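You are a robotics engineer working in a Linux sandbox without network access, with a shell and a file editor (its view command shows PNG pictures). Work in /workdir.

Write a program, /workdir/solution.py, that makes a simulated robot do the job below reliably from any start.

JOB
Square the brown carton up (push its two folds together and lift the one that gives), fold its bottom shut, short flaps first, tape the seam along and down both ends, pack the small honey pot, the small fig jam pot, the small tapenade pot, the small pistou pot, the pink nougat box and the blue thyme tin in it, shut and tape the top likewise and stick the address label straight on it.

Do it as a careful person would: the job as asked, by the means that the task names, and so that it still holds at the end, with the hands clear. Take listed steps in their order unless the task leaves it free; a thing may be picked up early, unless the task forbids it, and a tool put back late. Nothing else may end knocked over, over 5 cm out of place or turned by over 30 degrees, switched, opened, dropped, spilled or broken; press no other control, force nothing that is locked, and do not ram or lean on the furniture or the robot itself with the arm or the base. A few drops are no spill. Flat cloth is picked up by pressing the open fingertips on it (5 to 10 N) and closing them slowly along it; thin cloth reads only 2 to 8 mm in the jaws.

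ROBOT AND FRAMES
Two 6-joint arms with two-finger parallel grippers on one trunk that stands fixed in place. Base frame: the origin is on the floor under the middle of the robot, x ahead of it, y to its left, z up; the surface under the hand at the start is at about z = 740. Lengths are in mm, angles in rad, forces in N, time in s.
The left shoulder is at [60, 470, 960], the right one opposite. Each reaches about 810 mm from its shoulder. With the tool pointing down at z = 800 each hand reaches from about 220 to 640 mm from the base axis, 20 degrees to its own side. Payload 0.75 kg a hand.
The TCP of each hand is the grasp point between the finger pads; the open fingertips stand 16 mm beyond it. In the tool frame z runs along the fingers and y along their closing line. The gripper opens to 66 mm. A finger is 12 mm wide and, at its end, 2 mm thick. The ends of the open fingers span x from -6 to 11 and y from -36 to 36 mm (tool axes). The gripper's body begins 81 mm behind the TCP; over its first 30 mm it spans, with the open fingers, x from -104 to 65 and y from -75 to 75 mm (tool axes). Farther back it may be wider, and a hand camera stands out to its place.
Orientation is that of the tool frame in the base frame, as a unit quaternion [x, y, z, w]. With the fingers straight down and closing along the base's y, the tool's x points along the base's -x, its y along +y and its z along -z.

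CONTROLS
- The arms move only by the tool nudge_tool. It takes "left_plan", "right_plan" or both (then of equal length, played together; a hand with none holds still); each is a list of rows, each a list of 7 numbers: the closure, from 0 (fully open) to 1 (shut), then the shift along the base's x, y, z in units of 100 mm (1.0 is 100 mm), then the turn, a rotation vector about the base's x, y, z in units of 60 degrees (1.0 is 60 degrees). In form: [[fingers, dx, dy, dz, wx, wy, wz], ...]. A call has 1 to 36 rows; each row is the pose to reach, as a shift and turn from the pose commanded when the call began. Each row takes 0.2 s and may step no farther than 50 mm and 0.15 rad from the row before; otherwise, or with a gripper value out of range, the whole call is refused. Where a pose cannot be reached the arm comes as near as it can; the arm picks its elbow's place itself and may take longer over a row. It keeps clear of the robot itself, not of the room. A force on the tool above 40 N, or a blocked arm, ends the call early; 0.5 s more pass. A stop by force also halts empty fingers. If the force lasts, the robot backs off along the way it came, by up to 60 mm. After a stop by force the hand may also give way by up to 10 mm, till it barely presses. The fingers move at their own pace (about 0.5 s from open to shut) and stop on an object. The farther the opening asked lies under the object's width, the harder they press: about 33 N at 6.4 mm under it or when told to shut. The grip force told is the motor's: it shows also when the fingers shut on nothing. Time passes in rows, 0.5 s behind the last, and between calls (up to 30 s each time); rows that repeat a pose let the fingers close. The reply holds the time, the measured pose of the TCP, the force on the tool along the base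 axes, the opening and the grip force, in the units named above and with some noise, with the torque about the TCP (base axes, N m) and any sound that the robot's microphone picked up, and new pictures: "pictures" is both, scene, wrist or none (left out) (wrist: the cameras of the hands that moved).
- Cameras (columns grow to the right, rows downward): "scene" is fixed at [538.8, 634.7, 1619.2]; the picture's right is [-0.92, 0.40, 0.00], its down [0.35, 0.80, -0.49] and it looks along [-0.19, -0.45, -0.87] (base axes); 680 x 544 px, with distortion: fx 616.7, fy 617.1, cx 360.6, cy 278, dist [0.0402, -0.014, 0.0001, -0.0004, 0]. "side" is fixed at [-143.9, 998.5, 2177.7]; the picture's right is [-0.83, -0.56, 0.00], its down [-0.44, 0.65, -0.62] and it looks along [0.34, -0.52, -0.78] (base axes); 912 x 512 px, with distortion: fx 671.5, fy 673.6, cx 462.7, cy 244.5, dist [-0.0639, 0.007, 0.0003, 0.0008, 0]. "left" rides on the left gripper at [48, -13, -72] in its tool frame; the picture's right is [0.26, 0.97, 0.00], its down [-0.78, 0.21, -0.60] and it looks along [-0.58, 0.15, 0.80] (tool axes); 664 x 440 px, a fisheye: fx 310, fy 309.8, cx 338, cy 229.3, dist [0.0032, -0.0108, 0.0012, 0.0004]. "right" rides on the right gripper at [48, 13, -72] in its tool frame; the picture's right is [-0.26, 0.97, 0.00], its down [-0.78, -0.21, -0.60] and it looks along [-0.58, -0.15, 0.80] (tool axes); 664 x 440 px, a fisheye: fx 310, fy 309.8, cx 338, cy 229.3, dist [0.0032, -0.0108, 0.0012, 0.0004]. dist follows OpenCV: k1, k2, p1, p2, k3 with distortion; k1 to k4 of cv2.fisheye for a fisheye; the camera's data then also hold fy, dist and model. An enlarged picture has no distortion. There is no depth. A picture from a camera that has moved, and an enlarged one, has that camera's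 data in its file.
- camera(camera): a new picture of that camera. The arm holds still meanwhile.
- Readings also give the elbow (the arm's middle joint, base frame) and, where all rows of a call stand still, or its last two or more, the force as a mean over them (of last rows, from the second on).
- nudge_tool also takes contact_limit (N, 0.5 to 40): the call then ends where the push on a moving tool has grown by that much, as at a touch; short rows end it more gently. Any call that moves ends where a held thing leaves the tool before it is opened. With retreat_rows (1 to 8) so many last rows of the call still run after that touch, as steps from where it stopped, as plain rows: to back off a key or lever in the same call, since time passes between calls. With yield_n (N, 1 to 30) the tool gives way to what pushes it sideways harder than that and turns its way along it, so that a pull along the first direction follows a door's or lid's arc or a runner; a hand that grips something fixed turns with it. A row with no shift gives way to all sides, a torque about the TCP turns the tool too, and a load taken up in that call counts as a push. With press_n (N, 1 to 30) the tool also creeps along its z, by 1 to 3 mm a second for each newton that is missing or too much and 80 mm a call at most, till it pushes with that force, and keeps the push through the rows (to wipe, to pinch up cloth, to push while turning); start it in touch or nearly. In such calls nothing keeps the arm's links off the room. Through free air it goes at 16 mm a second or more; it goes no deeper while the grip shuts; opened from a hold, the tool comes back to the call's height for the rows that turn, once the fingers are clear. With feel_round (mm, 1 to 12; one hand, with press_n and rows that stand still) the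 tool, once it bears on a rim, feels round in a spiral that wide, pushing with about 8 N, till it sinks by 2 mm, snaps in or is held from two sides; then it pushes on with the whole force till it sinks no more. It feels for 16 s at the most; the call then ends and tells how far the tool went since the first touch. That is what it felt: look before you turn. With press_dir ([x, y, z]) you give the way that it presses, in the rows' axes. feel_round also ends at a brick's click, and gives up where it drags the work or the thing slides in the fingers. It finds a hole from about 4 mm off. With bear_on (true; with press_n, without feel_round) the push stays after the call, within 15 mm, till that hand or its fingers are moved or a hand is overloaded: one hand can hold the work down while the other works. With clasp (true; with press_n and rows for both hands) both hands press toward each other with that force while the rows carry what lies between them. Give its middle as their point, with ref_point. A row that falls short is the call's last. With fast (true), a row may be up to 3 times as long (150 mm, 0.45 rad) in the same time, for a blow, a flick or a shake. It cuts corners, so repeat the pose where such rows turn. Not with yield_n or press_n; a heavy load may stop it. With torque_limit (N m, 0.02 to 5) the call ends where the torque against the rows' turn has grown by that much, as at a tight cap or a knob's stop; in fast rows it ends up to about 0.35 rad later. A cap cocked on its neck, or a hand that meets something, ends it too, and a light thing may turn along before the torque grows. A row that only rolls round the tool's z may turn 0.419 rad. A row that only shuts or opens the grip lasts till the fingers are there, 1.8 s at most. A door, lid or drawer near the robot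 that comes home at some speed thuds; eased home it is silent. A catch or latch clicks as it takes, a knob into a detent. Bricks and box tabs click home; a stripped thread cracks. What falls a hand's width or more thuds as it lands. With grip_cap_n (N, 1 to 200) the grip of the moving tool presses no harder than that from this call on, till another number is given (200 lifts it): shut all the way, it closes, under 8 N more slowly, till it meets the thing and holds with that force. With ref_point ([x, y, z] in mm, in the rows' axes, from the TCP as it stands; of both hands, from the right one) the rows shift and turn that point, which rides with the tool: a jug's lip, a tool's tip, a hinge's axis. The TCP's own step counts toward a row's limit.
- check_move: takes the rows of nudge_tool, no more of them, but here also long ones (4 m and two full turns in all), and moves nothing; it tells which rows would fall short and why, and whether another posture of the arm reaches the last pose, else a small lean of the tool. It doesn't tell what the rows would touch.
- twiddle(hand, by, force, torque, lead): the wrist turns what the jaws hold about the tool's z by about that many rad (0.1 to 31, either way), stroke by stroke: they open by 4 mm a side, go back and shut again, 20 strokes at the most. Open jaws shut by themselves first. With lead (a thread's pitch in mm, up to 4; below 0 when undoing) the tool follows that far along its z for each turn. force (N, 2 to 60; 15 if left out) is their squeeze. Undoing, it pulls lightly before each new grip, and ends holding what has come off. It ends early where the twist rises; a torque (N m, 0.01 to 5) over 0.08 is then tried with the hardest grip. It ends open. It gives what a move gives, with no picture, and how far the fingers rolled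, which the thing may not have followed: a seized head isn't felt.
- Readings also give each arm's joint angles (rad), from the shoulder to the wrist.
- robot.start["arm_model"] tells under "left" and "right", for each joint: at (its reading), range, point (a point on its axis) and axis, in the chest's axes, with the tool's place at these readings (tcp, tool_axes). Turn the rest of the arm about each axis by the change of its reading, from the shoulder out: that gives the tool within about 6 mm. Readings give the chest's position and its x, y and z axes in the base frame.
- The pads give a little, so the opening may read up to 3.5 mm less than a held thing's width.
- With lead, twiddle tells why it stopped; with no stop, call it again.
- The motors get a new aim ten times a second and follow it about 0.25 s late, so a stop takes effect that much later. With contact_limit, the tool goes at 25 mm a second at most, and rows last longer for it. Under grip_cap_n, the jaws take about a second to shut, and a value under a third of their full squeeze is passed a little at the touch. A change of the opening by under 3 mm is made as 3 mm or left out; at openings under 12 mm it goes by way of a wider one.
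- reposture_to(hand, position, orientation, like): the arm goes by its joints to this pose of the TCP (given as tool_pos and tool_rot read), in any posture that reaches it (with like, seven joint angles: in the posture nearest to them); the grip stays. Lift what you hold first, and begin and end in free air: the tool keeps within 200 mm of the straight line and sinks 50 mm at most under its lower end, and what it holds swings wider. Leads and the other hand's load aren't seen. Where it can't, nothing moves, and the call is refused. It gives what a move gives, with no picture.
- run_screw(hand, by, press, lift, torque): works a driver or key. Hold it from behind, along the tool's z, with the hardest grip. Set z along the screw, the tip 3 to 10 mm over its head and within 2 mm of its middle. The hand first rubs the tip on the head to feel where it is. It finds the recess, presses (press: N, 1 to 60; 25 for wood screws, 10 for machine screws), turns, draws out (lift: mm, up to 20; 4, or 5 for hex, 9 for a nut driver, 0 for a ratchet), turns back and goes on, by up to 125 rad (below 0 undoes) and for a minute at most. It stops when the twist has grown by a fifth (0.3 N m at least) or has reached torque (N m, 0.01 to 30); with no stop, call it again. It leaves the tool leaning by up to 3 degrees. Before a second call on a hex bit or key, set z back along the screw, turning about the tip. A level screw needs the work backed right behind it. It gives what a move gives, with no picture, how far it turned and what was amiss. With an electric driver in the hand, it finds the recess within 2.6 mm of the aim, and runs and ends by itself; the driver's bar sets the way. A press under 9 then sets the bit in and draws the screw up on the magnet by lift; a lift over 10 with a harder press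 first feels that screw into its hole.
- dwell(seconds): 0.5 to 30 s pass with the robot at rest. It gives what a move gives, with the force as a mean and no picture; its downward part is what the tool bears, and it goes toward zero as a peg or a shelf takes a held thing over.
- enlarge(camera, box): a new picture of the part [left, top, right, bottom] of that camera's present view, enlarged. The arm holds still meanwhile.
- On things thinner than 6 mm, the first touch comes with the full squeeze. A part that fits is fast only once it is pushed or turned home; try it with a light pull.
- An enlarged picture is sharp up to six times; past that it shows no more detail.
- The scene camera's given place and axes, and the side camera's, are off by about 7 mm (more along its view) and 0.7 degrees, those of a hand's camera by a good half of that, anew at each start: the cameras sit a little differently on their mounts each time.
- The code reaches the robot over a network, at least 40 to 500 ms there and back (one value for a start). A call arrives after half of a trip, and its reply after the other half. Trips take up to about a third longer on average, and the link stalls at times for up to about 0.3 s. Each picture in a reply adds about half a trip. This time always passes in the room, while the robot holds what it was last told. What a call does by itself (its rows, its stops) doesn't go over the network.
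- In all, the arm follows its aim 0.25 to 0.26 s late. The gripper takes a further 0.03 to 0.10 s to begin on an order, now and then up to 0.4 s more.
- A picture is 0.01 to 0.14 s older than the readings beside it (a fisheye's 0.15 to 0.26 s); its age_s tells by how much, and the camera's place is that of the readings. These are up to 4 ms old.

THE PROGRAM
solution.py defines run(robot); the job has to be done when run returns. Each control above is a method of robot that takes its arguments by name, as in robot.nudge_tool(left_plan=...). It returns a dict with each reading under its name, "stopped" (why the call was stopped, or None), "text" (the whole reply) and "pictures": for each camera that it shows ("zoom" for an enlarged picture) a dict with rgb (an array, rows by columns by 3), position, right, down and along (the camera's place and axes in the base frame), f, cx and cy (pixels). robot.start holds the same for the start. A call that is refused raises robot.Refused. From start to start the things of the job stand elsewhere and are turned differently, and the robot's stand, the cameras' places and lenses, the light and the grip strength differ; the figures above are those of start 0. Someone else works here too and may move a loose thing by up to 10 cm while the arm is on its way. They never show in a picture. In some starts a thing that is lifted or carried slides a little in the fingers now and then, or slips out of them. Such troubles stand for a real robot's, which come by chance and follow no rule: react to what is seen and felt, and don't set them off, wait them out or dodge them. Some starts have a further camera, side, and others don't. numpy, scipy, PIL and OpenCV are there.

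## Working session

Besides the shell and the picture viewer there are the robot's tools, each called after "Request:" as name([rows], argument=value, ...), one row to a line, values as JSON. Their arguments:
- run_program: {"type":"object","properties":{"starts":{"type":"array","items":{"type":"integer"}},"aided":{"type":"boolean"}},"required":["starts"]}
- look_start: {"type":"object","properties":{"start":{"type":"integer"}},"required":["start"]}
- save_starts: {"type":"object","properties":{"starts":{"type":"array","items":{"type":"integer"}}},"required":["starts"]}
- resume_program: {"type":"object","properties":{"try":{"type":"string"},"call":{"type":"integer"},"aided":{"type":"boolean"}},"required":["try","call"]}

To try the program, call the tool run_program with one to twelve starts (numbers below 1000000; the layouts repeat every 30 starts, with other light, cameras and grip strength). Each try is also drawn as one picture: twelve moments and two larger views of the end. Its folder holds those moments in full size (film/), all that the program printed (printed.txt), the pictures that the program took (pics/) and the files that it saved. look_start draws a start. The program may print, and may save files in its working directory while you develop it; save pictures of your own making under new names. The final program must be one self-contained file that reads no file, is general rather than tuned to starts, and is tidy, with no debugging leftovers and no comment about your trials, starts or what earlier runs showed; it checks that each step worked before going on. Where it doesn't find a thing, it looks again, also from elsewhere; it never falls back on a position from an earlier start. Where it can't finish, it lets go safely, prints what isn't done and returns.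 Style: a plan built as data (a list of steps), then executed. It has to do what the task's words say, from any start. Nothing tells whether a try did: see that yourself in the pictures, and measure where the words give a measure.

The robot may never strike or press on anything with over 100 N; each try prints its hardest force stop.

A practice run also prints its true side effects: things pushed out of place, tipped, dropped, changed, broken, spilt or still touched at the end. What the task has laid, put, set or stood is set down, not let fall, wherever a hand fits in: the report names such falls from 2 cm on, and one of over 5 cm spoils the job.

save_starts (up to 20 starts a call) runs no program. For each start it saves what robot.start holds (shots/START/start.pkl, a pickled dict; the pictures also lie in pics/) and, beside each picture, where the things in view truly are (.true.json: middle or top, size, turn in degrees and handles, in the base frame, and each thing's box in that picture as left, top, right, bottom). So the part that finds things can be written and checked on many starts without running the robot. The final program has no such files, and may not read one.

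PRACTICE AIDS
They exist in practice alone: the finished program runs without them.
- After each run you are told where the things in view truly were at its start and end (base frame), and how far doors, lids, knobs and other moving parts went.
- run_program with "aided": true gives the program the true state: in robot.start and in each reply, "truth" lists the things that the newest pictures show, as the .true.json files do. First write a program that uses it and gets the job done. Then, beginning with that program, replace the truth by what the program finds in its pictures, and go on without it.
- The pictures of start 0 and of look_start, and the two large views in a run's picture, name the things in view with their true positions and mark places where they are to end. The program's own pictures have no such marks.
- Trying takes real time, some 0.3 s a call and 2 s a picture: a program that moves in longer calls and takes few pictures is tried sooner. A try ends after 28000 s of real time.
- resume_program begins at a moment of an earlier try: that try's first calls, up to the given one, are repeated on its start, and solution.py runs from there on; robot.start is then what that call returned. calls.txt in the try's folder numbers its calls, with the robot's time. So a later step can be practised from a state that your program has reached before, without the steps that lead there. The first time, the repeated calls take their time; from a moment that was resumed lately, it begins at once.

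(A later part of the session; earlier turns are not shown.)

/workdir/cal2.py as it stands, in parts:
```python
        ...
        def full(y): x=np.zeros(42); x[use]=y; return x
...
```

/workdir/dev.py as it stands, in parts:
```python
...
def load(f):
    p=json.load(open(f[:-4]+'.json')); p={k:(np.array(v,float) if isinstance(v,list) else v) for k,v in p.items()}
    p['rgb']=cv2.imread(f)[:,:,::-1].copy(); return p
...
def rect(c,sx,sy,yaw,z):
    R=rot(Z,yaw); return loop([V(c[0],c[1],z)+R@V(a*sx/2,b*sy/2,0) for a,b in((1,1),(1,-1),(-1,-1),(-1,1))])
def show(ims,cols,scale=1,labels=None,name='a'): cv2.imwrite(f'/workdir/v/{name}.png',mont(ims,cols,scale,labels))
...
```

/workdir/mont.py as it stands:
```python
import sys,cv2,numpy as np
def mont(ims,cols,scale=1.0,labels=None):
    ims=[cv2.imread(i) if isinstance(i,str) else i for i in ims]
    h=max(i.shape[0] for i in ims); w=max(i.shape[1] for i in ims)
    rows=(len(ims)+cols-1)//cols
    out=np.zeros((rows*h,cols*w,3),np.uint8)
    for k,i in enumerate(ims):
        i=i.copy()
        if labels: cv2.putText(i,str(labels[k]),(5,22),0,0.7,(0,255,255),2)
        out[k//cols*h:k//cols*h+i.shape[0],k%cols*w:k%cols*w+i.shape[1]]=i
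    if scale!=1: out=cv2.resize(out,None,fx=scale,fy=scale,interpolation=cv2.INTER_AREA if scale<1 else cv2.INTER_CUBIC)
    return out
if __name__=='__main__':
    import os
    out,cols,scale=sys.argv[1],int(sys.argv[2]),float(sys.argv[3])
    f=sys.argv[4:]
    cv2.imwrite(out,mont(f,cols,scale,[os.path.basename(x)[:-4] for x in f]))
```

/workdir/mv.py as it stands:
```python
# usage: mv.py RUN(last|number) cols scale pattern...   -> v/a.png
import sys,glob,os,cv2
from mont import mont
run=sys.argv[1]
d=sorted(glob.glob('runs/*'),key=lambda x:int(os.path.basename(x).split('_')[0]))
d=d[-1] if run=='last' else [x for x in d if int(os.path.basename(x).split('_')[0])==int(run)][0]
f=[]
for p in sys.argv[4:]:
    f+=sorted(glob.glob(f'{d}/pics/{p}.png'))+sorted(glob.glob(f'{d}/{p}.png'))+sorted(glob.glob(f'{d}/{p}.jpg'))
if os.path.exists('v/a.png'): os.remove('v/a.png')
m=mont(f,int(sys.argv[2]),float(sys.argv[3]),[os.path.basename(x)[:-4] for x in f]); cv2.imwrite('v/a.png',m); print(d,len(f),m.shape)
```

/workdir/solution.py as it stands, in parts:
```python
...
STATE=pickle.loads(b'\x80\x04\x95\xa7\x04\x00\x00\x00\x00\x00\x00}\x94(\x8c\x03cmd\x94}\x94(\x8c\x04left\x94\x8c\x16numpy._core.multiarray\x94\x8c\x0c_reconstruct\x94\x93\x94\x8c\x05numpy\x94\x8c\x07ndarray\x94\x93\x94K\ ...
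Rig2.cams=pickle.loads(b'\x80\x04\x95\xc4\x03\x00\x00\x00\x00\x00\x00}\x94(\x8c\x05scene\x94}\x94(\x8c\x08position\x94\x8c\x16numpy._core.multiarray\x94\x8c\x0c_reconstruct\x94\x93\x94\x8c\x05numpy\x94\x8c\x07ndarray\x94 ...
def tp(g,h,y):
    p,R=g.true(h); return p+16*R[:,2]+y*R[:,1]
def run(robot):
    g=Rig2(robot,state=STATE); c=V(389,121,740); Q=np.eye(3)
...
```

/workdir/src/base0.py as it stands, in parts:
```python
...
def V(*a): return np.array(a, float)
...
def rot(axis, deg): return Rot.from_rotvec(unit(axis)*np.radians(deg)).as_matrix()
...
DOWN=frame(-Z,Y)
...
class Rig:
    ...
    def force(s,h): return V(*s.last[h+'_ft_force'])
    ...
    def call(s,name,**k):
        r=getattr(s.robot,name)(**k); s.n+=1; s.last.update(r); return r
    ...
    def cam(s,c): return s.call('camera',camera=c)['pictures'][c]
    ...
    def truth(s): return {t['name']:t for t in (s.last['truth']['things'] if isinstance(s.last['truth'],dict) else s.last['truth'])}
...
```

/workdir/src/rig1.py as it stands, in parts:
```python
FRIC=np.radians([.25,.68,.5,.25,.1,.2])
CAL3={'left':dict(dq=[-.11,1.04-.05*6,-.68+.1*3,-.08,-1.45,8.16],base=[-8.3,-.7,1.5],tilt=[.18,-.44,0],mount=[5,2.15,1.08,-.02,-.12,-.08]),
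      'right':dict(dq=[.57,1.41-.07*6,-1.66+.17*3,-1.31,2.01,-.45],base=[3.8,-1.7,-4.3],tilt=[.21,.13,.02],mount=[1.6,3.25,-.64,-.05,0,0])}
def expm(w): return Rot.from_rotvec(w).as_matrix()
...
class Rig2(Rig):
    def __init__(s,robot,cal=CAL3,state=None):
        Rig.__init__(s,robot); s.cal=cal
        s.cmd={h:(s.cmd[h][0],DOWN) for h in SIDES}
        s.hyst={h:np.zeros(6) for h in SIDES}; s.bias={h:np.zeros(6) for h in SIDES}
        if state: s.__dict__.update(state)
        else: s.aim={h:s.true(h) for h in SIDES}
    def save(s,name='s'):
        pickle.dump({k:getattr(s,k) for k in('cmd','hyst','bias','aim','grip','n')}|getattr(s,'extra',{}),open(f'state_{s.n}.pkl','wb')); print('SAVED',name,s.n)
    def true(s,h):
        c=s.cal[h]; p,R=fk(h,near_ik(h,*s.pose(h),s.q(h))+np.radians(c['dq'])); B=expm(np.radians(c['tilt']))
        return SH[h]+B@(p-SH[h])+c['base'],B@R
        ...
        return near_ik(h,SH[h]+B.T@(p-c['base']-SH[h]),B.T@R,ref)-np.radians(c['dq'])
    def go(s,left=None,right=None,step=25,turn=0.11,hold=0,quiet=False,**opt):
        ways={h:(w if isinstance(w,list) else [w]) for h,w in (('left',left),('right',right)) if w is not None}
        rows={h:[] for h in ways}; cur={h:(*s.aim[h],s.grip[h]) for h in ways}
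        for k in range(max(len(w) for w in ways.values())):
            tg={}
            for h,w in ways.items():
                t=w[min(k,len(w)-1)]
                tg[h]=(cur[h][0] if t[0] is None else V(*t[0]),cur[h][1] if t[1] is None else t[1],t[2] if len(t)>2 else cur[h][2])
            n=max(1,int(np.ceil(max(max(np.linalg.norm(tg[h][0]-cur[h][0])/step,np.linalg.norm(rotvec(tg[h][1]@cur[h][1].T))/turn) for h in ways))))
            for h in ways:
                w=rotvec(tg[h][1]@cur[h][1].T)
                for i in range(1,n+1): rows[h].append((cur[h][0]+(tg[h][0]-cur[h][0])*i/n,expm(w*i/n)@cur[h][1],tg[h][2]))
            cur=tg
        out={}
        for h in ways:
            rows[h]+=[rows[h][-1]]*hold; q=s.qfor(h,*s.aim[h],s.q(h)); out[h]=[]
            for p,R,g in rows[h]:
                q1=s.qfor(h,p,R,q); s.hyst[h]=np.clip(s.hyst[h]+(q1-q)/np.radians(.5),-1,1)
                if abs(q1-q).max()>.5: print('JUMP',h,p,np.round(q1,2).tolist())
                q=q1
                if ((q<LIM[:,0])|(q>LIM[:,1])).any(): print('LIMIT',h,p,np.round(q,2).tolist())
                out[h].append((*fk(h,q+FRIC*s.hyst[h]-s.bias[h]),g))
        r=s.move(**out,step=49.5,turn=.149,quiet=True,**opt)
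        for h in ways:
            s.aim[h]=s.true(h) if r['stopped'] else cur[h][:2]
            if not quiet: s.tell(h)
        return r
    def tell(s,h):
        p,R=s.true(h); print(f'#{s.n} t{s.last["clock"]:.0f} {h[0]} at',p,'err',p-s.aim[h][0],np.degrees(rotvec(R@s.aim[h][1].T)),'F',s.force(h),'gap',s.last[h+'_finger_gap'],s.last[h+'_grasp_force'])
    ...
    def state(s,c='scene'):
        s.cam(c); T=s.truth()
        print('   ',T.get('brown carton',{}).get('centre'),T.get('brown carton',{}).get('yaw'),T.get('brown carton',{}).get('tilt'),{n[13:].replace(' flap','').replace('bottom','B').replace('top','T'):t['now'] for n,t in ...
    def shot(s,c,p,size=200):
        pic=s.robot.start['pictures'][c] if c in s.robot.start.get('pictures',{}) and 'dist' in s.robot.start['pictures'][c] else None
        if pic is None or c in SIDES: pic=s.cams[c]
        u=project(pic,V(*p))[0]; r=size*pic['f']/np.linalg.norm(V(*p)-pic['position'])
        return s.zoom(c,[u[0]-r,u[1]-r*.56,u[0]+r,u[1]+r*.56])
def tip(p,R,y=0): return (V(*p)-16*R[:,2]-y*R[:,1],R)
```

```bash
cd /workdir; python3 mv.py last 2 0.7 '*zoom*'
```

```text
runs/015_start3 2 (465, 930, 3)
```

View /workdir/v/a.png

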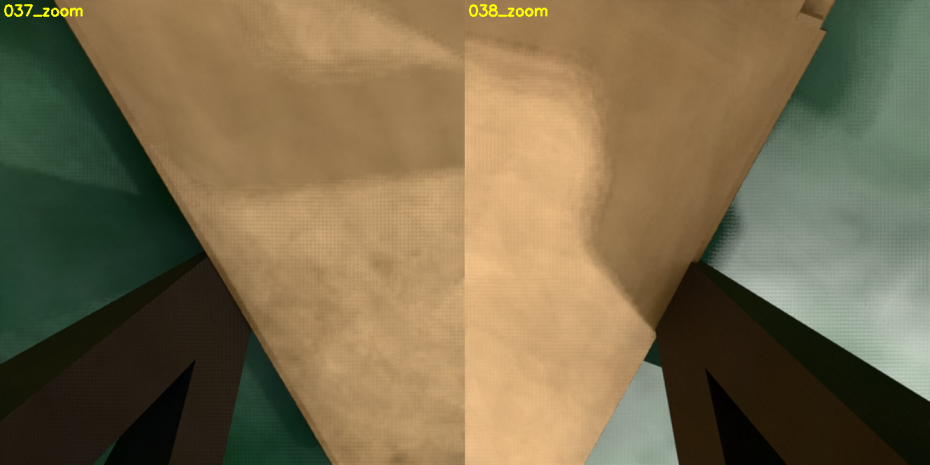

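```bash
cd /workdir
python3 - <<'E'
s=open('src/rig1.py').read()
s=s.replace("""    def save(s,name='s'):
        pickle.dump({k:getattr(s,k) for k in('cmd','hyst','bias','aim','grip','n')}|getattr(s,'extra',{}),open(f'state_{s.n}.pkl','wb')); print('SAVED',name,s.n)
""","""    def save(s,name=None):
        s.log[s.n]=pickle.dumps({k:getattr(s,k) for k in('cmd','hyst','bias','aim','grip','n','m')}); pickle.dump(s.log,open('states.pkl','wb'))
        if name: print('SAVED',name,s.n)
    def tp(s,h,y=0):
        p,R=s.true(h); return p+16*R[:,2]+y*R[:,1]
""")
s=s.replace("Rig.__init__(s,robot); s.cal=cal","Rig.__init__(s,robot); s.cal=cal; s.log={}; s.m={}")
s=s.replace("""            if not quiet: s.tell(h)
        return r""","""            if not quiet: s.tell(h)
        s.save(); return r""")
s=s.replace("if 'now' in t}); return T","if 'now' in t}); s.save(); return T")
s=s.replace("base=[3.8,-1.7,-4.3]","base=[3.8,-1.7,1.5]").replace("base=[-8.3,-.7,1.5]","base=[-8.3,-.7,1.0]")
s=s.replace("hold=0,quiet=False,**opt):\n        ways={h:(w if isinstance(w,list) else [w]) for h,w in (('left',left),('right',right)) if w is not None}\n        rows={h:[] for h in ways}; cur={h:(*s.aim","hold=0,quiet=True,**opt):\n        ways={h:(w if isinstance(w,list) else [w]) for h,w in (('left',left),('right',right)) if w is not None}\n        rows={h:[] for h in ways}; cur={h:(*s.aim")
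s=s.replace("""        s.cam(c); T=s.truth()
        print('   ',T.get('brown carton',{}).get('centre'),T.get('brown carton',{}).get('yaw'),T.get('brown carton',{}).get('tilt'),{n[13:].replace(' flap','').replace('bottom','B').replace('top','T'):t['now'] for n,t in T.items() if 'now' in t}); s.save(); return T""",
"""        if c: s.cam(c)
        T=s.truth(); k=T.get('brown carton',{})
        print(f'   #{s.n}',k.get('centre'),k.get('yaw'),k.get('tilt'),' '.join(sorted(n.split()[3][0].upper()+n.split()[2][0]+'=%.1f'%t['now'] for n,t in T.items() if 'now' in t and 'carton' in n and len(n.split())>3))); s.save(); return T""")
s=s.replace("n.split()[3][0].upper()+n.split()[2][0]","n.split()[3][0].upper()+n.split()[2][0]")
open('src/rig1.py','w').write(s)
E
cat > mk.sh <<'E'
#!/bin/bash
# mk.sh exp.py [run call] [start]
cd /workdir; cat src/base0.py src/vis0.py src/rig1.py > solution.py
python3 - "$2" "$3" "${4:-3}" >> solution.py <<'P'
import sys,pickle,glob
if not sys.argv[1]: print('STATE=None')
else:
    d=glob.glob('runs/%03d_*'%int(sys.argv[1]))[0]; n=int(sys.argv[2])
    try: b=pickle.load(open(d+'/states.pkl','rb'))[n]
    except FileNotFoundError: b=open(f'{d}/state_{n}.pkl','rb').read()
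    print('STATE=pickle.loads(%r)'%b)
s=pickle.load(open(f'shots/{sys.argv[3]}/start.pkl','rb'))
print('Rig2.cams=pickle.loads(%r)'%pickle.dumps({c:{k:v for k,v in s['pictures'][c].items() if k!='rgb'} for c in('scene','side')}))
P
cat "$1" >> solution.py
E
cat > exp/e8.py <<'E'
def run(robot):
    g=Rig2(robot,state=STATE); c=V(389,121,740); Q=np.eye(3)
    g.aim['right']=(g.aim['right'][0]+5.8*Z,g.aim['right'][1])
    W=lambda y,z: c+Q@V(0,y,z)
    A=Q@rot(X,-14)@DOWN; B=Q@rot(X,16)@DOWN
    def P(): print('  tips',g.tp('left',33)-c,g.force('left'),g.tp('right',-33)-c,g.force('right'))
    g.go(left=tip(W(113,1),A,33),right=tip(W(-303,10),B,-33),step=5); P()
    for d in (4,14):
        g.go(left=tip(W(105-d,4),A,33),right=tip(W(-295+d,11),B,-33),step=3,hold=2); P()
    g.state()
    C=lambda a,d: W(-105-190*np.cos(np.radians(a))+d,3.5+190*np.sin(np.radians(a)))
    g.go(right=tip(C(7,14),B,-33),step=5); P(); g.state(None); g.state()
    A=rot(X,-25)@DOWN
    g.go(left=tip(W(97,3),A,33),right=tip(C(12,12),B,-33),step=5); P(); g.state()
    g.go(left=(*tip(W(104,3),A,0),1),step=5); P(); g.state()
    for a in (20,30,45):
        B=rot(X,16+a*.5)@DOWN
        g.go(right=tip(C(a,8),B,-33),step=8); P(); g.state()
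    g.go(left=tip(W(130,130),A)); g.state()
    for a in (60,75,90,100):
        B=rot(X,16+a*.5)@DOWN
        g.go(right=tip(C(a,0)-8*Z,B,-33),step=8); P(); g.state()
    g.go(right=tip(C(90,-70)-8*Z,B,-33),step=8); g.state(); g.call('dwell',seconds=5); g.state()
E
./mk.sh exp/e8.py 14 19
```

```text
(no output)
```

Request:
resume_program(try="runs/014_start3", call=19, aided=true)

```text
start 3: the program ran to its end; ended at 73 s after 30 calls; force stops 0; side effects: none; picture: runs/016_start3/film.png
truly, at the start (base frame, mm): brown carton middle [440.0, 125.0, 742.0], turned -90.0 degrees; small honey pot middle [395.0, 328.0, 769.0], turned -179.0 degrees; brown carton inside top [400.0, 125.0, 838.0], turned -90.0 degrees; small fig jam pot middle [307.0, 326.0, 769.0], turned -179.0 degrees; small tapenade pot middle [393.0, 410.0, 769.0], turned -179.0 degrees; small pistou pot middle [305.0, 408.0, 769.0], turned -179.0 degrees; pink nougat box middle [392.0, 492.0, 762.0], turned -179.0 degrees; blue thyme tin middle [304.0, 490.0, 765.0], turned -179.0 degrees; address label middle [492.0, -265.0, 815.0], turned -90.0 degrees; brown carton back bottom flap middle [346.0, -65.0, 752.0], turned to 0.0 degrees (shut 90.0, open 0.0); brown carton back wall middle [440.0, -65.0, 752.0], turned to 178.0 degrees (shut 90.0, open 0.0); brown carton left bottom flap middle [350.0, 135.0, 749.0], turned to 0.0 degrees (shut 90.0, open 0.0); brown carton front bottom flap middle [346.0, 125.0, 742.0], turned to 0.0 degrees (shut 90.0, open 0.0); brown carton left wall middle [440.0, 135.0, 749.0], turned to 2.0 degrees (shut 90.0, open 0.0); preserves board middle [349.0, 409.0, 744.0], turned -179.0 degrees; brown carton back top flap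 middle [534.0, -65.0, 752.0], turned to 0.0 degrees (shut 90.0, open 0.0)
truly, at the end (base frame, mm): brown carton middle [398.0, 126.0, 742.0], turned -90.0 degrees; small honey pot middle [395.0, 328.0, 769.0], turned -179.0 degrees; brown carton inside top [359.0, 126.0, 838.0], turned -90.0 degrees; small fig jam pot middle [307.0, 326.0, 769.0], turned -179.0 degrees; small tapenade pot middle [393.0, 410.0, 769.0], turned -179.0 degrees; small pistou pot middle [305.0, 408.0, 769.0], turned -179.0 degrees; pink nougat box middle [392.0, 492.0, 762.0], turned -179.0 degrees; blue thyme tin middle [304.0, 490.0, 765.0], turned -179.0 degrees; address label middle [492.0, -265.0, 815.0], turned -90.0 degrees; brown carton left wall middle [398.0, 136.0, 749.0], turned to 2.0 degrees (shut 90.0, open 0.0); brown carton left bottom flap middle [308.0, 136.0, 749.0], turned to 0.2 degrees (shut 90.0, open 0.0); brown carton back wall middle [398.0, -64.0, 752.0], turned to 178.0 degrees (shut 90.0, open 0.0); brown carton left top flap middle [488.0, 136.0, 749.0], turned to 0.2 degrees (shut 90.0, open 0.0); preserves board middle [349.0, 409.0, 744.0], turned -179.0 degrees; brown carton front bottom flap middle [304.0, 126.0, 742.0], turned to 0.0 degrees (shut 90.0, open 0.0); brown carton front top flap middle [492.0, 126.0, 742.0], turned to 0.0 degrees (shut 90.0, open 0.0)
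truly, parts that move: brown carton back bottom flap turns from 90 (shut) to 0 (open) degrees: 0 at the start, 0 to 0.2 on the way, 0.2 at the end; brown carton back wall turns from 90 (shut) to 0 (open) degrees: 178 at the start, 175.3 to 178 on the way, 178 at the end; brown carton left bottom flap turns from 90 (shut) to 0 (open) degrees: 0 at the start, 0 to 0.2 on the way, 0.2 at the end; brown carton front bottom flap turns from 90 (shut) to 0 (open) degrees: 0 at the start, 0 to 0 on the way, 0 at the end; brown carton left wall turns from 90 (shut) to 0 (open) degrees: 2 at the start, 2 to 4.7 on the way, 2 at the end; brown carton back top flap turns from 90 (shut) to 0 (open) degrees: 0 at the start, 0 to 0.1 on the way, 0.1 at the end; brown carton left top flap turns from 90 (shut) to 0 (open) degrees: 0 at the start, 0 to 0.2 on the way, 0.2 at the end; brown carton right bottom flap turns from 90 (shut) to 0 (open) degrees: -0 at the start, -0 to -0 on the way, 0 at the end
  tips [  2.6 110.3   5.6] [-0.4 -0.3  2.4] [   2.3 -301.2   13.4] [-3.  -3.1  1.7]
  tips [ -0.7 104.7   4.2] [-6.3  4.8  2.3] [  -0.7 -293.1    9.5] [-6.6 -6.4  3.3]
  tips [  0.7 105.1   2.5] [-9.6 13.2  9.5] [   2.1 -292.3    9.1] [ -8.7 -14.9   9.5]
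   #23 [391.0, 122.0, 742.0] -90.0 0 Bl=0.0 Br=-0.0 Tb=0.0 Tf=0.0 Tl=0.0 Wb=178.0 Wl=2.0
  tips [  1.3 104.6   2.6] [-6.9 12.6  8.9] [   3.3 -292.5   20.4] [-0.5 -6.8 -6.4]
   #24 [392.0, 121.0, 744.0] -90.0 1 Bl=0.0 Br=-0.0 Tb=0.0 Tf=0.0 Tl=0.0 Wb=177.8 Wl=2.2
   #25 [392.0, 121.0, 744.0] -90.0 1 Bl=0.0 Br=-0.0 Tb=0.0 Tf=0.0 Tl=0.0 Wb=177.5 Wl=2.5
  tips [  2.3 104.8   2.7] [ 5.3 -0.5 -2.7] [   5.6 -290.8   38. ] [-0.8 -6.3 -5.7]
   #27 [393.0, 122.0, 747.0] -90.0 3 Bl=0.0 Br=-0.0 Tb=0.0 Tl=0.0 Tr=-0.0 Wb=175.3 Wl=4.7
  tips [ -1.9 128.4  -6.6] [ 4.6 -6.9  2.2] [  -2.1 -276.7   41.9] [-0.7  0.1 -4.7]
   #29 [398.0, 125.0, 742.0] -90.0 0 Bb=0.2 Bf=0.0 Bl=0.2 Br=0.0 Tb=0.1 Wb=178.0 Wl=2.0
  tips [ -1.8 129.5  -6.8] [ 3.3 -5.3  2.5] [   2.2 -275.6   67.4] [ 5.9  6.1 -3.4]
   #31 [398.0, 125.0, 742.0] -90.0 0 Bb=0.2 Bf=0.0 Bl=0.2 Br=0.0 Tl=0.2 Wb=178.0 Wl=2.0
  tips [ -1.8 130.   -6.8] [ 2.7 -5.8  2.3] [  -0.8 -263.3   94. ] [-1.5  0.6 -4.4]
   #33 [398.0, 126.0, 742.0] -90.0 0 Bf=0.0 Bl=0.2 Br=0.0 Tf=0.0 Tl=0.2 Wb=178.0 Wl=2.0
  tips [ -1.9 130.4  -6.7] [ 3.1 -4.4  2.9] [   5.2 -231.9  136.2] [ 0.1 -0.6 -3.9]
   #35 [398.0, 126.0, 742.0] -90.0 0 Bb=0.2 Bf=0.0 Bl=0.2 Tf=0.0 Tl=0.2 Wb=178.0 Wl=2.0
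   #37 [398.0, 126.0, 742.0] -90.0 0 Bb=0.2 Bl=0.2 Br=0.0 Tb=0.1 Tl=0.2 Wb=178.0 Wl=2.0
  tips [ -0.5 160.1 117.8] [ 0.1 -0.4 -4.6] [   4.4 -200.3  159.6] [-1.7 -1.6 -2.6]
   #39 [398.0, 126.0, 742.0] -90.0 0 Bb=0.2 Bl=0.2 Br=0.0 Tb=0.1 Tl=0.2 Wb=178.0 Wl=2.0
  tips [  0.4 159.9 118.6] [-0.3  0.3 -4.8] [   4.9 -154.5  173.7] [-6.5 -5.6  0.5]
   #41 [398.0, 126.0, 742.0] -90.0 0 Bb=0.2 Bf=0.0 Bl=0.2 Tl=0.2 Wb=178.0 Wl=2.0
  tips [  0.8 159.6 119.1] [ 0.9 -0.3 -4.7] [   4.9 -105.8  176.7] [-5.3 -6.7  1.7]
   #43 [398.0, 126.0, 742.0] -90.0 0 Bf=0.0 Bl=0.2 Tf=0.0 Tl=0.2 Wb=178.0 Wl=2.0
  tips [  1.1 159.5 119.6] [ 0.4 -1.3 -4.6] [  5.  -74.8 171.8] [-6.9 -7.1  3. ]
   #45 [398.0, 126.0, 742.0] -90.0 0 Bf=0.0 Bl=0.2 Tf=0.0 Tl=0.2 Wb=178.0 Wl=2.0
   #47 [398.0, 126.0, 742.0] -90.0 0 Bf=0.0 Bl=0.2 Tf=0.0 Tl=0.2 Wb=178.0 Wl=2.0
   #49 [398.0, 126.0, 742.0] -90.0 0 Bf=0.0 Bl=0.2 Tf=0.0 Tl=0.2 Wb=178.0 Wl=2.0
```

```bash
cd /workdir
cat > exp/e8.py <<'E'
def run(robot):
    g=Rig2(robot,state=STATE); c=V(389,121,740); Q=np.eye(3)
    g.aim['right']=(g.aim['right'][0]+5.8*Z,g.aim['right'][1])
    W=lambda y,z: c+Q@V(0,y,z)
    A=Q@rot(X,-14)@DOWN; B=Q@rot(X,16)@DOWN
    def P(k=33): print('  tips',g.tp('left',k)-c,g.force('left'),g.tp('right',-33)-c,g.force('right')); g.state(None)
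    g.go(left=tip(W(113,1),A,33),right=tip(W(-303,10),B,-33),step=5); g.cam('scene')
    for d in (4,22):
        g.go(left=tip(W(105-d,4),A,33),right=tip(W(-295+d,11),B,-33),step=3,hold=2)
    C=lambda a,d: W(-105-190*np.cos(np.radians(a))+d,3.5+190*np.sin(np.radians(a)))
    g.go(right=tip(C(7,22),B,-33),step=4,hold=3); P()
    A=rot(X,-25)@DOWN
    g.go(left=tip(W(87,3),A,33),right=tip(C(12,20),rot(X,25)@DOWN,-33),step=4,turn=.03,hold=3); P()
    B=rot(X,45)@DOWN
    g.go(left=tip(W(97,3),A,33),right=tip(C(18,10),B,-33),step=4,turn=.04,hold=3); P()
    g.go(left=tip(W(115,8),A,33),step=4); P(); g.shot('scene',W(-90,40),300)
    g.go(left=tip(W(115,40),A,33),step=10); g.go(left=(*tip(W(115,40),A),1)); g.go(left=tip(W(115,1),A),step=10); g.go(left=tip(W(100,1),A),step=5); P(0)
    for a in (30,45,60):
        g.go(right=tip(C(a,8),B,-33),step=8); P(0)
    g.shot('scene',W(-90,40),300)
    c=c-70*Y; A=rot(X,-45)@DOWN
    g.go(left=tip(W(100,3),A),right=tip(C(65,5),B,-33),step=8,turn=.04); P(0)
    for a in (75,90,96):
        g.go(right=tip(C(a,0)-8*Z,B,-33),step=8); P(0)
    g.go(right=tip(C(90,-70)-8*Z,B,-33),step=8); P(0); g.call('dwell',seconds=5); g.state()
E
./mk.sh exp/e8.py 14 19
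```

```text
(no output)
```

Request:
resume_program(try="runs/014_start3", call=19, aided=true)

```text
start 3: the program ran to its end; ended at 76 s after 24 calls; force stops 1, the hardest at 55 N; side effects: none; picture: runs/017_start3/film.png
truly, at the start (base frame, mm): brown carton middle [440.0, 125.0, 742.0], turned -90.0 degrees; small honey pot middle [395.0, 328.0, 769.0], turned -179.0 degrees; brown carton inside top [400.0, 125.0, 838.0], turned -90.0 degrees; small fig jam pot middle [307.0, 326.0, 769.0], turned -179.0 degrees; small tapenade pot middle [393.0, 410.0, 769.0], turned -179.0 degrees; small pistou pot middle [305.0, 408.0, 769.0], turned -179.0 degrees; pink nougat box middle [392.0, 492.0, 762.0], turned -179.0 degrees; blue thyme tin middle [304.0, 490.0, 765.0], turned -179.0 degrees; address label middle [492.0, -265.0, 815.0], turned -90.0 degrees; brown carton back bottom flap middle [346.0, -65.0, 752.0], turned to 0.0 degrees (shut 90.0, open 0.0); brown carton back wall middle [440.0, -65.0, 752.0], turned to 178.0 degrees (shut 90.0, open 0.0); brown carton left bottom flap middle [350.0, 135.0, 749.0], turned to 0.0 degrees (shut 90.0, open 0.0); brown carton front bottom flap middle [346.0, 125.0, 742.0], turned to 0.0 degrees (shut 90.0, open 0.0); brown carton left wall middle [440.0, 135.0, 749.0], turned to 2.0 degrees (shut 90.0, open 0.0); preserves board middle [349.0, 409.0, 744.0], turned -179.0 degrees; brown carton back top flap middle [534.0, -65.0, 752.0], turned to 0.0 degrees (shut 90.0, open 0.0)
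truly, at the end (base frame, mm): brown carton middle [393.0, 103.0, 742.0], turned -91.0 degrees; small honey pot middle [395.0, 327.0, 769.0], turned -178.0 degrees; brown carton inside top [354.0, 104.0, 838.0], turned -91.0 degrees; small fig jam pot middle [307.0, 326.0, 769.0], turned -179.0 degrees; small tapenade pot middle [393.0, 409.0, 769.0], turned -179.0 degrees; small pistou pot middle [305.0, 408.0, 769.0], turned -179.0 degrees; pink nougat box middle [392.0, 491.0, 762.0], turned -179.0 degrees; blue thyme tin middle [304.0, 490.0, 765.0], turned -179.0 degrees; address label middle [492.0, -265.0, 815.0], turned -90.0 degrees; brown carton left wall middle [393.0, 113.0, 749.0], turned to 2.0 degrees (shut 90.0, open 0.0); brown carton left top flap middle [483.0, 111.0, 749.0], turned to 0.2 degrees (shut 90.0, open 0.0); brown carton left bottom flap middle [304.0, 115.0, 749.0], turned to 0.2 degrees (shut 90.0, open 0.0); brown carton front top flap middle [487.0, 101.0, 742.0], turned to 0.0 degrees (shut 90.0, open 0.0); brown carton front bottom flap middle [299.0, 105.0, 742.0], turned to 0.1 degrees (shut 90.0, open 0.0); preserves board middle [349.0, 409.0, 744.0], turned -179.0 degrees; brown carton back wall middle [389.0, -87.0, 752.0], turned to 178.0 degrees (shut 90.0, open 0.0)
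truly, parts that move: brown carton back bottom flap turns from 90 (shut) to 0 (open) degrees: 0 at the start, 0 to 0.3 on the way, 0.3 at the end; brown carton back wall turns from 90 (shut) to 0 (open) degrees: 178 at the start, 169.8 to 178 on the way, 178 at the end; brown carton left bottom flap turns from 90 (shut) to 0 (open) degrees: 0 at the start, 0 to 0.2 on the way, 0.2 at the end; brown carton front bottom flap turns from 90 (shut) to 0 (open) degrees: 0 at the start, 0 to 0.1 on the way, 0.1 at the end; brown carton left wall turns from 90 (shut) to 0 (open) degrees: 2 at the start, 2 to 10.2 on the way, 2 at the end; brown carton back top flap turns from 90 (shut) to 0 (open) degrees: 0 at the start, 0 to 0.3 on the way, 0.3 at the end; brown carton left top flap turns from 90 (shut) to 0 (open) degrees: 0 at the start, 0 to 0.2 on the way, 0.2 at the end; brown carton right bottom flap turns from 90 (shut) to 0 (open) degrees: -0 at the start, -0 to 0.1 on the way, 0.1 at the end
0.0 Wb=169.9 Wl=10.1
  tips [  2.8 105.5   3. ] [ 7.1 -1.4 -2.8] [   5.8 -287.5   57.8] [ 6.9  0.  -5. ]
   #26 [394.0, 122.0, 747.0] -90.0 3 Bf=0.0 Bl=0.0 Br=-0.0 Tf=0.0 Tl=0.0 Wb=169.8 Wl=10.2
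  tips [ -2.1 116.7   7.1] [ 5.4 -4.  -5.8] [   2.9 -283.8   59. ] [ 3.5  2.2 -5.3]
   #27 [389.0, 127.0, 742.0] -90.0 0 Bf=0.1 Bl=0.2 Br=0.1 Tf=0.0 Tl=0.2 Wb=178.0 Wl=2.0
  tips [  2.  109.6  -0.1] [-7.6 10.4  9.8] [   2.4 -283.4   59.7] [ 2.8  1.1 -3.4]
   #32 [390.0, 124.0, 742.0] -90.0 0 Bf=0.1 Bl=0.2 Br=0.1 Tf=0.0 Tl=0.2 Wb=178.0 Wl=2.0
  tips [  2.4 106.8  -0.1] [-5.3  5.4  5.3] [   2.7 -263.8   95.6] [-1.4 -1.3 -5. ]
   #33 [390.0, 122.0, 742.0] -90.0 0 Bf=0.1 Bl=0.2 Tb=0.3 Tf=0.0 Tl=0.2 Wb=178.0 Wl=2.0
  tips [  2.3 105.8   0. ] [-5.2  4.4  4. ] [   3.3 -232.1  135.7] [ 2.3  2.  -3.6]
   #34 [390.0, 121.0, 742.0] -90.0 0 Bf=0.1 Bl=0.2 Tf=0.0 Tl=0.2 Wb=178.0 Wl=2.0
  tips [  1.9 104.6  -0.1] [-3.3  4.5  4.2] [   4.  -191.4  165.8] [-7.1 -6.7  0.3]
   #35 [390.0, 119.0, 742.0] -90.0 0 Bf=0.1 Bl=0.2 Tf=0.0 Tl=0.2 Wb=178.0 Wl=2.0
    ['stops so far: 1, the hardest at 55 N', 'stopped in row 5 (left hand): the force on the tool passed its limit at 55 N (the readings are from after the stop); the commanded pose is now the measured one']
   STOPPED stopped in row 5 (left hand): the force on the tool passed its limit at 55 N (the readings are from after the stop); the commanded pose is now the measured one
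  tips [ 10.7 153.9  15. ] [ 2.3 -1.6 -1. ] [   4.  -141.4  167.4] [-6.9 -6.3  0.3]
   #37 [393.0, 103.0, 742.0] -91.0 0 Bf=0.1 Bl=0.2 Tf=0.0 Tl=0.2 Wb=178.0 Wl=2.0
    ['stops so far: 1, the hardest at 55 N']
  tips [ 10.6 154.8  14.6] [ 2.9 -1.5 -0.3] [   4.9 -146.3  174.4] [ 6.6  6.9 -1.8]
   #38 [393.0, 103.0, 742.0] -91.0 0 Bf=0.1 Bl=0.2 Tf=0.0 Tl=0.2 Wb=178.0 Wl=2.0
    ['stops so far: 1, the hardest at 55 N']
  tips [ 10.4 155.1  14.4] [ 1.7 -0.7 -0.6] [  5.5 -98.5 177.8] [-5.9 -7.  -0.4]
   #39 [393.0, 103.0, 742.0] -91.0 0 Bf=0.1 Bl=0.2 Tf=0.0 Tl=0.2 Wb=178.0 Wl=2.0
    ['stops so far: 1, the hardest at 55 N']
  tips [ 10.3 155.2  14.3] [ 2.7 -1.2  1. ] [  5.  -78.7 176.8] [-6.7 -7.2  0.7]
   #40 [393.0, 103.0, 742.0] -91.0 0 Bf=0.1 Bl=0.2 Tf=0.0 Tl=0.2 Wb=178.0 Wl=2.0
    ['stops so far: 1, the hardest at 55 N']
  tips [ 10.1 155.3  14.1] [ 1.9 -0.9 -0.7] [   5.6 -167.4  181.3] [ 7.2  5.9 -0.5]
   #41 [393.0, 103.0, 742.0] -91.0 0 Bf=0.1 Bl=0.2 Tf=0.0 Tl=0.2 Wb=178.0 Wl=2.0
   #43 [393.0, 103.0, 742.0] -91.0 0 Bf=0.1 Bl=0.2 Tf=0.0 Tl=0.2 Wb=178.0 Wl=2.0
```

```bash
cd /workdir; head -5 runs/017_start3/printed.txt; python3 mv.py last 1 0.9 '*zoom*'; ls runs/017_start3/pics | grep zoom
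```

```text
  tips [  2.7 104.2   2.4] [-9.5 17.  13.1] [   6.4 -292.7   18.1] [  0.1 -11.5  -6.5]
   #24 [394.0, 121.0, 742.0] -90.0 0 Bl=0.0 Br=-0.0 Tb=0.0 Tf=0.0 Tl=0.0 Wb=175.3 Wl=4.7
  tips [  4.  103.7   2.6] [3.8 6.7 3.8] [   9.5 -291.2   36.4] [ 8.2 -4.  -3.5]
   #25 [395.0, 120.0, 742.0] -90.0 0 Bf=0.0 Bl=0.0 Br=-0.0 Tb=0.0 Tl=0.0 Wb=169.9 Wl=10.1
  tips [  2.8 105.5   3. ] [ 7.1 -1.4 -2.8] [   5.8 -287.5   57.8] [ 6.9  0.  -5. ]
runs/017_start3 2 (981, 612, 3)
038_zoom.json
038_zoom.png
048_zoom.json
048_zoom.png
```

```bash
cd /workdir; cat > lay.py <<'E'
from dev import *
def layout(s):
    T={}
    for f in glob.glob(f'shots/{s}/pics/*.true.json'):
        for t in json.load(open(f))['things']: T[t['name']]=t
    return T
if __name__=='__main__':
    ims=[]
    for s in range(30):
        T=layout(s); im=np.full((150,300,3),255,np.uint8); k=.23
        px=lambda p:(int(150-p[1]*k),int(190-p[0]*k))
        for n,t in T.items():
            if 'size' not in t or 'centre' not in t: continue
            c=V(*t['centre']); sx,sy=t['size'][:2]
            if n=='brown carton': c=c+rot(Z,t['yaw'])@V(95,0,0); sx,sy=400,283
            col=(0,100,200) if 'carton' in n else (0,0,255) if 'gun' in n else (0,0,0)
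            if 'pot' in n: cv2.circle(im,px(c),int(25*k),col,1); continue
            for a,b in rect(c,sx,sy,t['yaw'],0): cv2.line(im,px(a),px(b),col,1)
        cv2.line(im,px((245,-700)),px((245,700)),(200,200,200),1)
        ims.append(im)
    show(ims,5,1,[str(i) for i in range(30)]); print(sorted({n for s in range(30) for n in layout(s)}))
E
python3 lay.py
```

```text
['address label', 'blue thyme tin', 'brown carton', 'brown carton back bottom flap', 'brown carton back top flap', 'brown carton back wall', 'brown carton front bottom flap', 'brown carton front top flap', 'brown carton inside', 'brown carton left bottom flap', 'brown carton left top flap', 'brown carton left wall', 'brown carton right bottom flap', 'brown carton right wall', 'pink nougat box', 'preserves board', 'small fig jam pot', 'small honey pot', 'small pistou pot', 'small tapenade pot']
```

View /workdir/v/a.png

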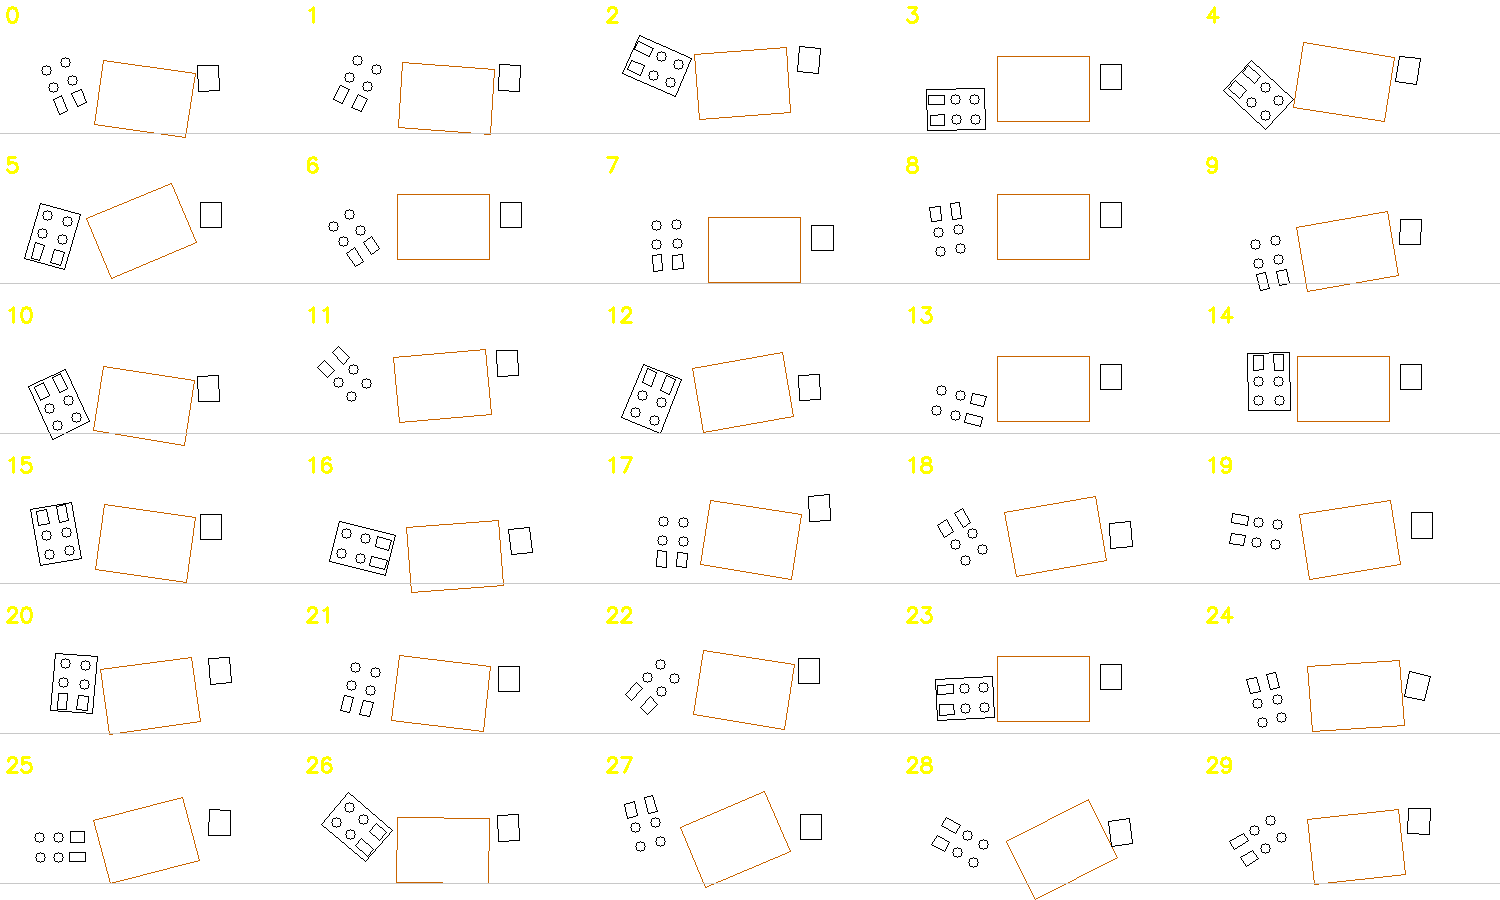

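```bash
cd /workdir; sed -i "s/extra=\[l for l in r\['text'\].split('\\\\n') if not l.startswith(('clock',/extra=[l for l in r['text'].split('\\\\n') if not l.startswith(('stops so far','stopped in','clock',/" src/base0.py; grep -n "extra=" src/base0.py
cat > exp/e9.py <<'E'
def run(robot):
    g=Rig2(robot,state=STATE); c=V(389,121,740); Q=np.eye(3)
    g.aim['right']=(g.aim['right'][0]+5.8*Z,g.aim['right'][1])
    W=lambda y,z: c+Q@V(0,y,z)
    T=lambda t: Q@rot(X,t)@DOWN
    def P(): print('  tips',g.tp('left')-c,g.force('left'),g.tp('right',-33)-c,g.force('right'),end=''); g.state(None)
    g.go(right=tip(W(-325,12),T(16),-33),step=5)
    g.go(left=tip(W(90,2),T(-15)),step=5); c=c-15*Y; g.cam('scene')
    g.go(left=tip(W(110,2),T(-29)),right=tip(W(-303,8),T(16),-33),step=5,turn=.05); P()
    for d in (4,22):
        g.go(left=tip(W(105-d,4),T(-29)),right=tip(W(-295+d,9),T(16),-33),step=3,hold=2); P()
    def C(a,d,s=0): a=np.radians(a); return W(-105-(190-s)*np.cos(a)+d,3.5+(190-s)*np.sin(a))
    g.go(right=tip(C(7,22),T(16),-33),step=4,hold=3); P()
    g.go(left=tip(W(87,3),T(-29)),right=tip(C(11,22),T(45),-33),step=4,turn=.04,hold=3); P()
    for a,s in((20,12),(32,20),(45,25)):
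        c=c-15*Y
        g.go(left=tip(W(95,2),T(-29)),right=tip(C(a,8,s)-s*.3*Z,T(45),-33),step=5); P()
    g.shot('scene',W(-90,40),300)
    c=c-50*Y
    g.go(left=tip(W(100,3),T(-48)),right=tip(C(60,0,25),T(45),-33),step=8,turn=.04); P()
    for a in (75,90):
        g.go(right=tip(C(a,-3,25),T(45),-33),step=8); P()
    g.go(right=tip(C(90,-30,25),T(45),-33),step=4); P(); g.call('dwell',seconds=5); P()
    g.go(right=tip(C(100,-3,25),T(45),-33),step=6); P()
    g.go(right=tip(C(90,-30,25),T(45),-33),step=4); P(); g.call('dwell',seconds=5); g.state()
E
./mk.sh exp/e9.py 11 9
```

```text
66:            extra=[l for l in r['text'].split('\n') if not l.startswith(('stops so far','stopped in','clock','left_','right_','chest','left joints','right joints'))]
```

Request:
resume_program(try="runs/011_start3", call=9, aided=true)

```text
start 3: the program ran to its end; ended at 68 s after 21 calls; force stops 0; side effects: pc carton left is still touched; picture: runs/018_start3/film.png
truly, at the start (base frame, mm): brown carton middle [440.0, 125.0, 742.0], turned -90.0 degrees; small honey pot middle [395.0, 328.0, 769.0], turned -179.0 degrees; brown carton inside top [400.0, 125.0, 838.0], turned -90.0 degrees; small fig jam pot middle [307.0, 326.0, 769.0], turned -179.0 degrees; small tapenade pot middle [393.0, 410.0, 769.0], turned -179.0 degrees; small pistou pot middle [305.0, 408.0, 769.0], turned -179.0 degrees; pink nougat box middle [392.0, 492.0, 762.0], turned -179.0 degrees; blue thyme tin middle [304.0, 490.0, 765.0], turned -179.0 degrees; address label middle [492.0, -265.0, 815.0], turned -90.0 degrees; brown carton back bottom flap middle [346.0, -65.0, 752.0], turned to 0.0 degrees (shut 90.0, open 0.0); brown carton back wall middle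 [440.0, -65.0, 752.0], turned to 178.0 degrees (shut 90.0, open 0.0); brown carton left bottom flap middle [350.0, 135.0, 749.0], turned to 0.0 degrees (shut 90.0, open 0.0); brown carton front bottom flap middle [346.0, 125.0, 742.0], turned to 0.0 degrees (shut 90.0, open 0.0); brown carton left wall middle [440.0, 135.0, 749.0], turned to 2.0 degrees (shut 90.0, open 0.0); preserves board middle [349.0, 409.0, 744.0], turned -179.0 degrees; brown carton back top flap middle [534.0, -65.0, 752.0], turned to 0.0 degrees (shut 90.0, open 0.0)
truly, at the end (base frame, mm): brown carton middle [397.0, 87.0, 742.0], turned -90.0 degrees; small honey pot middle [397.0, 329.0, 769.0], turned 180.0 degrees; brown carton inside top [358.0, 86.0, 838.0], turned -90.0 degrees; small fig jam pot middle [307.0, 326.0, 769.0], turned -179.0 degrees; small tapenade pot middle [393.0, 410.0, 769.0], turned -179.0 degrees; small pistou pot middle [305.0, 408.0, 769.0], turned -179.0 degrees; pink nougat box middle [392.0, 492.0, 762.0], turned -179.0 degrees; blue thyme tin middle [304.0, 490.0, 765.0], turned -179.0 degrees; address label middle [492.0, -265.0, 815.0], turned -90.0 degrees; brown carton left wall middle [397.0, 97.0, 749.0], turned to 2.0 degrees (shut 90.0, open 0.0); brown carton left top flap middle [487.0, 97.0, 749.0], turned to 0.0 degrees (shut 90.0, open 0.0); brown carton front top flap middle [491.0, 87.0, 742.0], turned to 0.0 degrees (shut 90.0, open 0.0); brown carton left bottom flap middle [307.0, 97.0, 749.0], turned to 0.0 degrees (shut 90.0, open 0.0); brown carton front bottom flap middle [304.0, 86.0, 742.0], turned to 0.0 degrees (shut 90.0, open 0.0); brown carton back wall middle [398.0, -103.0, 752.0], turned to 178.0 degrees (shut 90.0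, open 0.0); brown carton back bottom flap middle [304.0, -103.0, 752.0], turned to 0.0 degrees (shut 90.0, open 0.0)
truly, parts that move: brown carton back bottom flap turns from 90 (shut) to 0 (open) degrees: 0 at the start, 0 to 0 on the way, 0 at the end; brown carton back wall turns from 90 (shut) to 0 (open) degrees: 178 at the start, 178 to 178 on the way, 178 at the end; brown carton left bottom flap turns from 90 (shut) to 0 (open) degrees: 0 at the start, 0 to 0 on the way, 0 at the end; brown carton front bottom flap turns from 90 (shut) to 0 (open) degrees: 0 at the start, 0 to 0 on the way, 0 at the end; brown carton left wall turns from 90 (shut) to 0 (open) degrees: 2 at the start, 2 to 2 on the way, 2 at the end; brown carton back top flap turns from 90 (shut) to 0 (open) degrees: 0 at the start, 0 to 0 on the way, 0 at the end; brown carton right bottom flap turns from 90 (shut) to 0 (open) degrees: -0 at the start, -0 to -0 on the way, -0 at the end; brown carton left top flap turns from 90 (shut) to 0 (open) degrees: 0 at the start, 0 to 0 on the way, 0 at the end
0.0 Br=-0.0 Tb=0.0 Tl=0.0 Wb=178.0 Wl=2.0
  tips [  4.8 103.    8. ] [-7.4  6.2 10.6] [   1.4 -292.2   10.2] [-5.8 -6.3  3.2]   #14 [389.0, 107.0, 742.0] -90.0 0 Bb=0.0 Bl=0.0 Br=-0.0 Tb=0.0 Tl=0.0 Wb=178.0 Wl=2.0
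  tips [ 3.2 80.   9. ] [-6.7  2.6  7.9] [   2.5 -275.9    9.6] [-5.4 -6.2  2.7]   #15 [389.0, 124.0, 742.0] -90.0 0 Bf=0.0 Bl=0.0 Br=-0.0 Tf=0.0 Tl=0.0 Wb=178.0 Wl=2.0
  tips [ 3.4 79.7  8.9] [-5.5  3.5  7.9] [  -0.  -270.7   27.6] [-0.6 -1.8 -6.1]   #16 [389.0, 124.0, 742.0] -90.0 0 Bf=0.0 Bl=0.0 Br=-0.0 Tf=0.0 Tl=0.0 Wb=178.0 Wl=2.0
  tips [ 3.3 79.5  8.5] [ 0.9 -1.1  6.9] [   2.8 -273.3   41. ] [ 4.2  2.9 -0.7]   #17 [389.0, 124.0, 742.0] -90.0 0 Bf=0.0 Bl=0.0 Br=-0.0 Tf=0.0 Tl=0.0 Wb=178.0 Wl=2.0
  tips [ 3.9 94.   8.4] [-5.8  5.6 12.6] [   2.  -267.6   60.6] [ 6.6  3.5 -5.2]   #18 [390.0, 123.0, 742.0] -90.0 0 Bf=0.0 Bl=0.0 Br=-0.0 Tf=0.0 Tl=0.0 Wb=178.0 Wl=2.0
  tips [ 8.5 98.6  8.5] [-6.4  8.9 11.5] [   4.7 -244.3   88.5] [-0.4 -0.3 -5.2]   #19 [394.0, 113.0, 742.0] -90.0 0 Bf=0.0 Bl=0.0 Br=-0.0 Tf=0.0 Tl=0.0 Wb=178.0 Wl=2.0
  tips [11.5 99.2  8.4] [-5.6  8.2 11.4] [   4.3 -216.3  114.2] [-0.7 -0.5 -5.6]   #20 [397.0, 99.0, 742.0] -90.0 0 Bb=0.0 Bf=0.0 Bl=0.0 Tf=0.0 Tl=0.0 Wb=178.0 Wl=2.0
  tips [ 13.3 103.4   9.6] [-3.7  4.5  9.9] [   5.1 -187.4  147.9] [ 6.6  4.  -3.4]   #22 [397.0, 87.0, 742.0] -90.0 0 Bb=0.0 Bf=0.0 Bl=0.0 Tf=0.0 Tl=0.0 Wb=178.0 Wl=2.0
  tips [ 13.2 102.9   9.4] [-4.   3.7  9.4] [   4.5 -151.2  162.4] [-6.4 -4.5  0.1]   #23 [397.0, 87.0, 742.0] -90.0 0 Bb=0.0 Bf=0.0 Bl=0.0 Tf=0.0 Tl=0.0 Wb=178.0 Wl=2.0
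  tips [ 12.9 102.7   9.5] [-2.3  4.5  9.4] [   4.1 -108.6  167.3] [-7.1 -6.3  0.8]   #24 [397.0, 87.0, 742.0] -90.0 0 Bb=0.0 Bf=0.0 Bl=0.0 Tf=0.0 Tl=0.0 Wb=178.0 Wl=2.0
  tips [ 12.9 102.4   9.5] [-1.3  3.7  9.6] [   5.2 -133.3  169. ] [ 7.8  5.6 -2.6]   #25 [397.0, 87.0, 742.0] -90.0 0 Bb=0.0 Bf=0.0 Bl=0.0 Tf=0.0 Tl=0.0 Wb=178.0 Wl=2.0
  tips [ 12.9 101.8   9.8] [-2.   4.3  8.7] [   4.7 -134.   169.1] [ 5.7  4.3 -1.6]   #26 [397.0, 87.0, 742.0] -90.0 0 Bb=0.0 Bf=0.0 Bl=0.0 Tf=0.0 Tl=0.0 Wb=178.0 Wl=2.0
  tips [ 12.9 101.6   9.8] [-2.5  3.8  8.4] [  4.8 -78.9 163.1] [-5.8 -6.  -0.1]   #27 [397.0, 87.0, 742.0] -90.0 0 Bb=0.0 Bf=0.0 Bl=0.0 Tf=0.0 Tl=0.0 Wb=178.0 Wl=2.0
  tips [ 13.  101.5   9.8] [-0.7  3.7  9.5] [   4.6 -134.   168.6] [ 7.3  5.  -1.7]   #28 [397.0, 87.0, 742.0] -90.0 0 Bb=0.0 Bf=0.0 Bl=0.0 Tf=0.0 Tl=0.0 Wb=178.0 Wl=2.0
   #30 [397.0, 87.0, 742.0] -90.0 0 Bb=0.0 Bf=0.0 Bl=0.0 Tf=0.0 Tl=0.0 Wb=178.0 Wl=2.0
```

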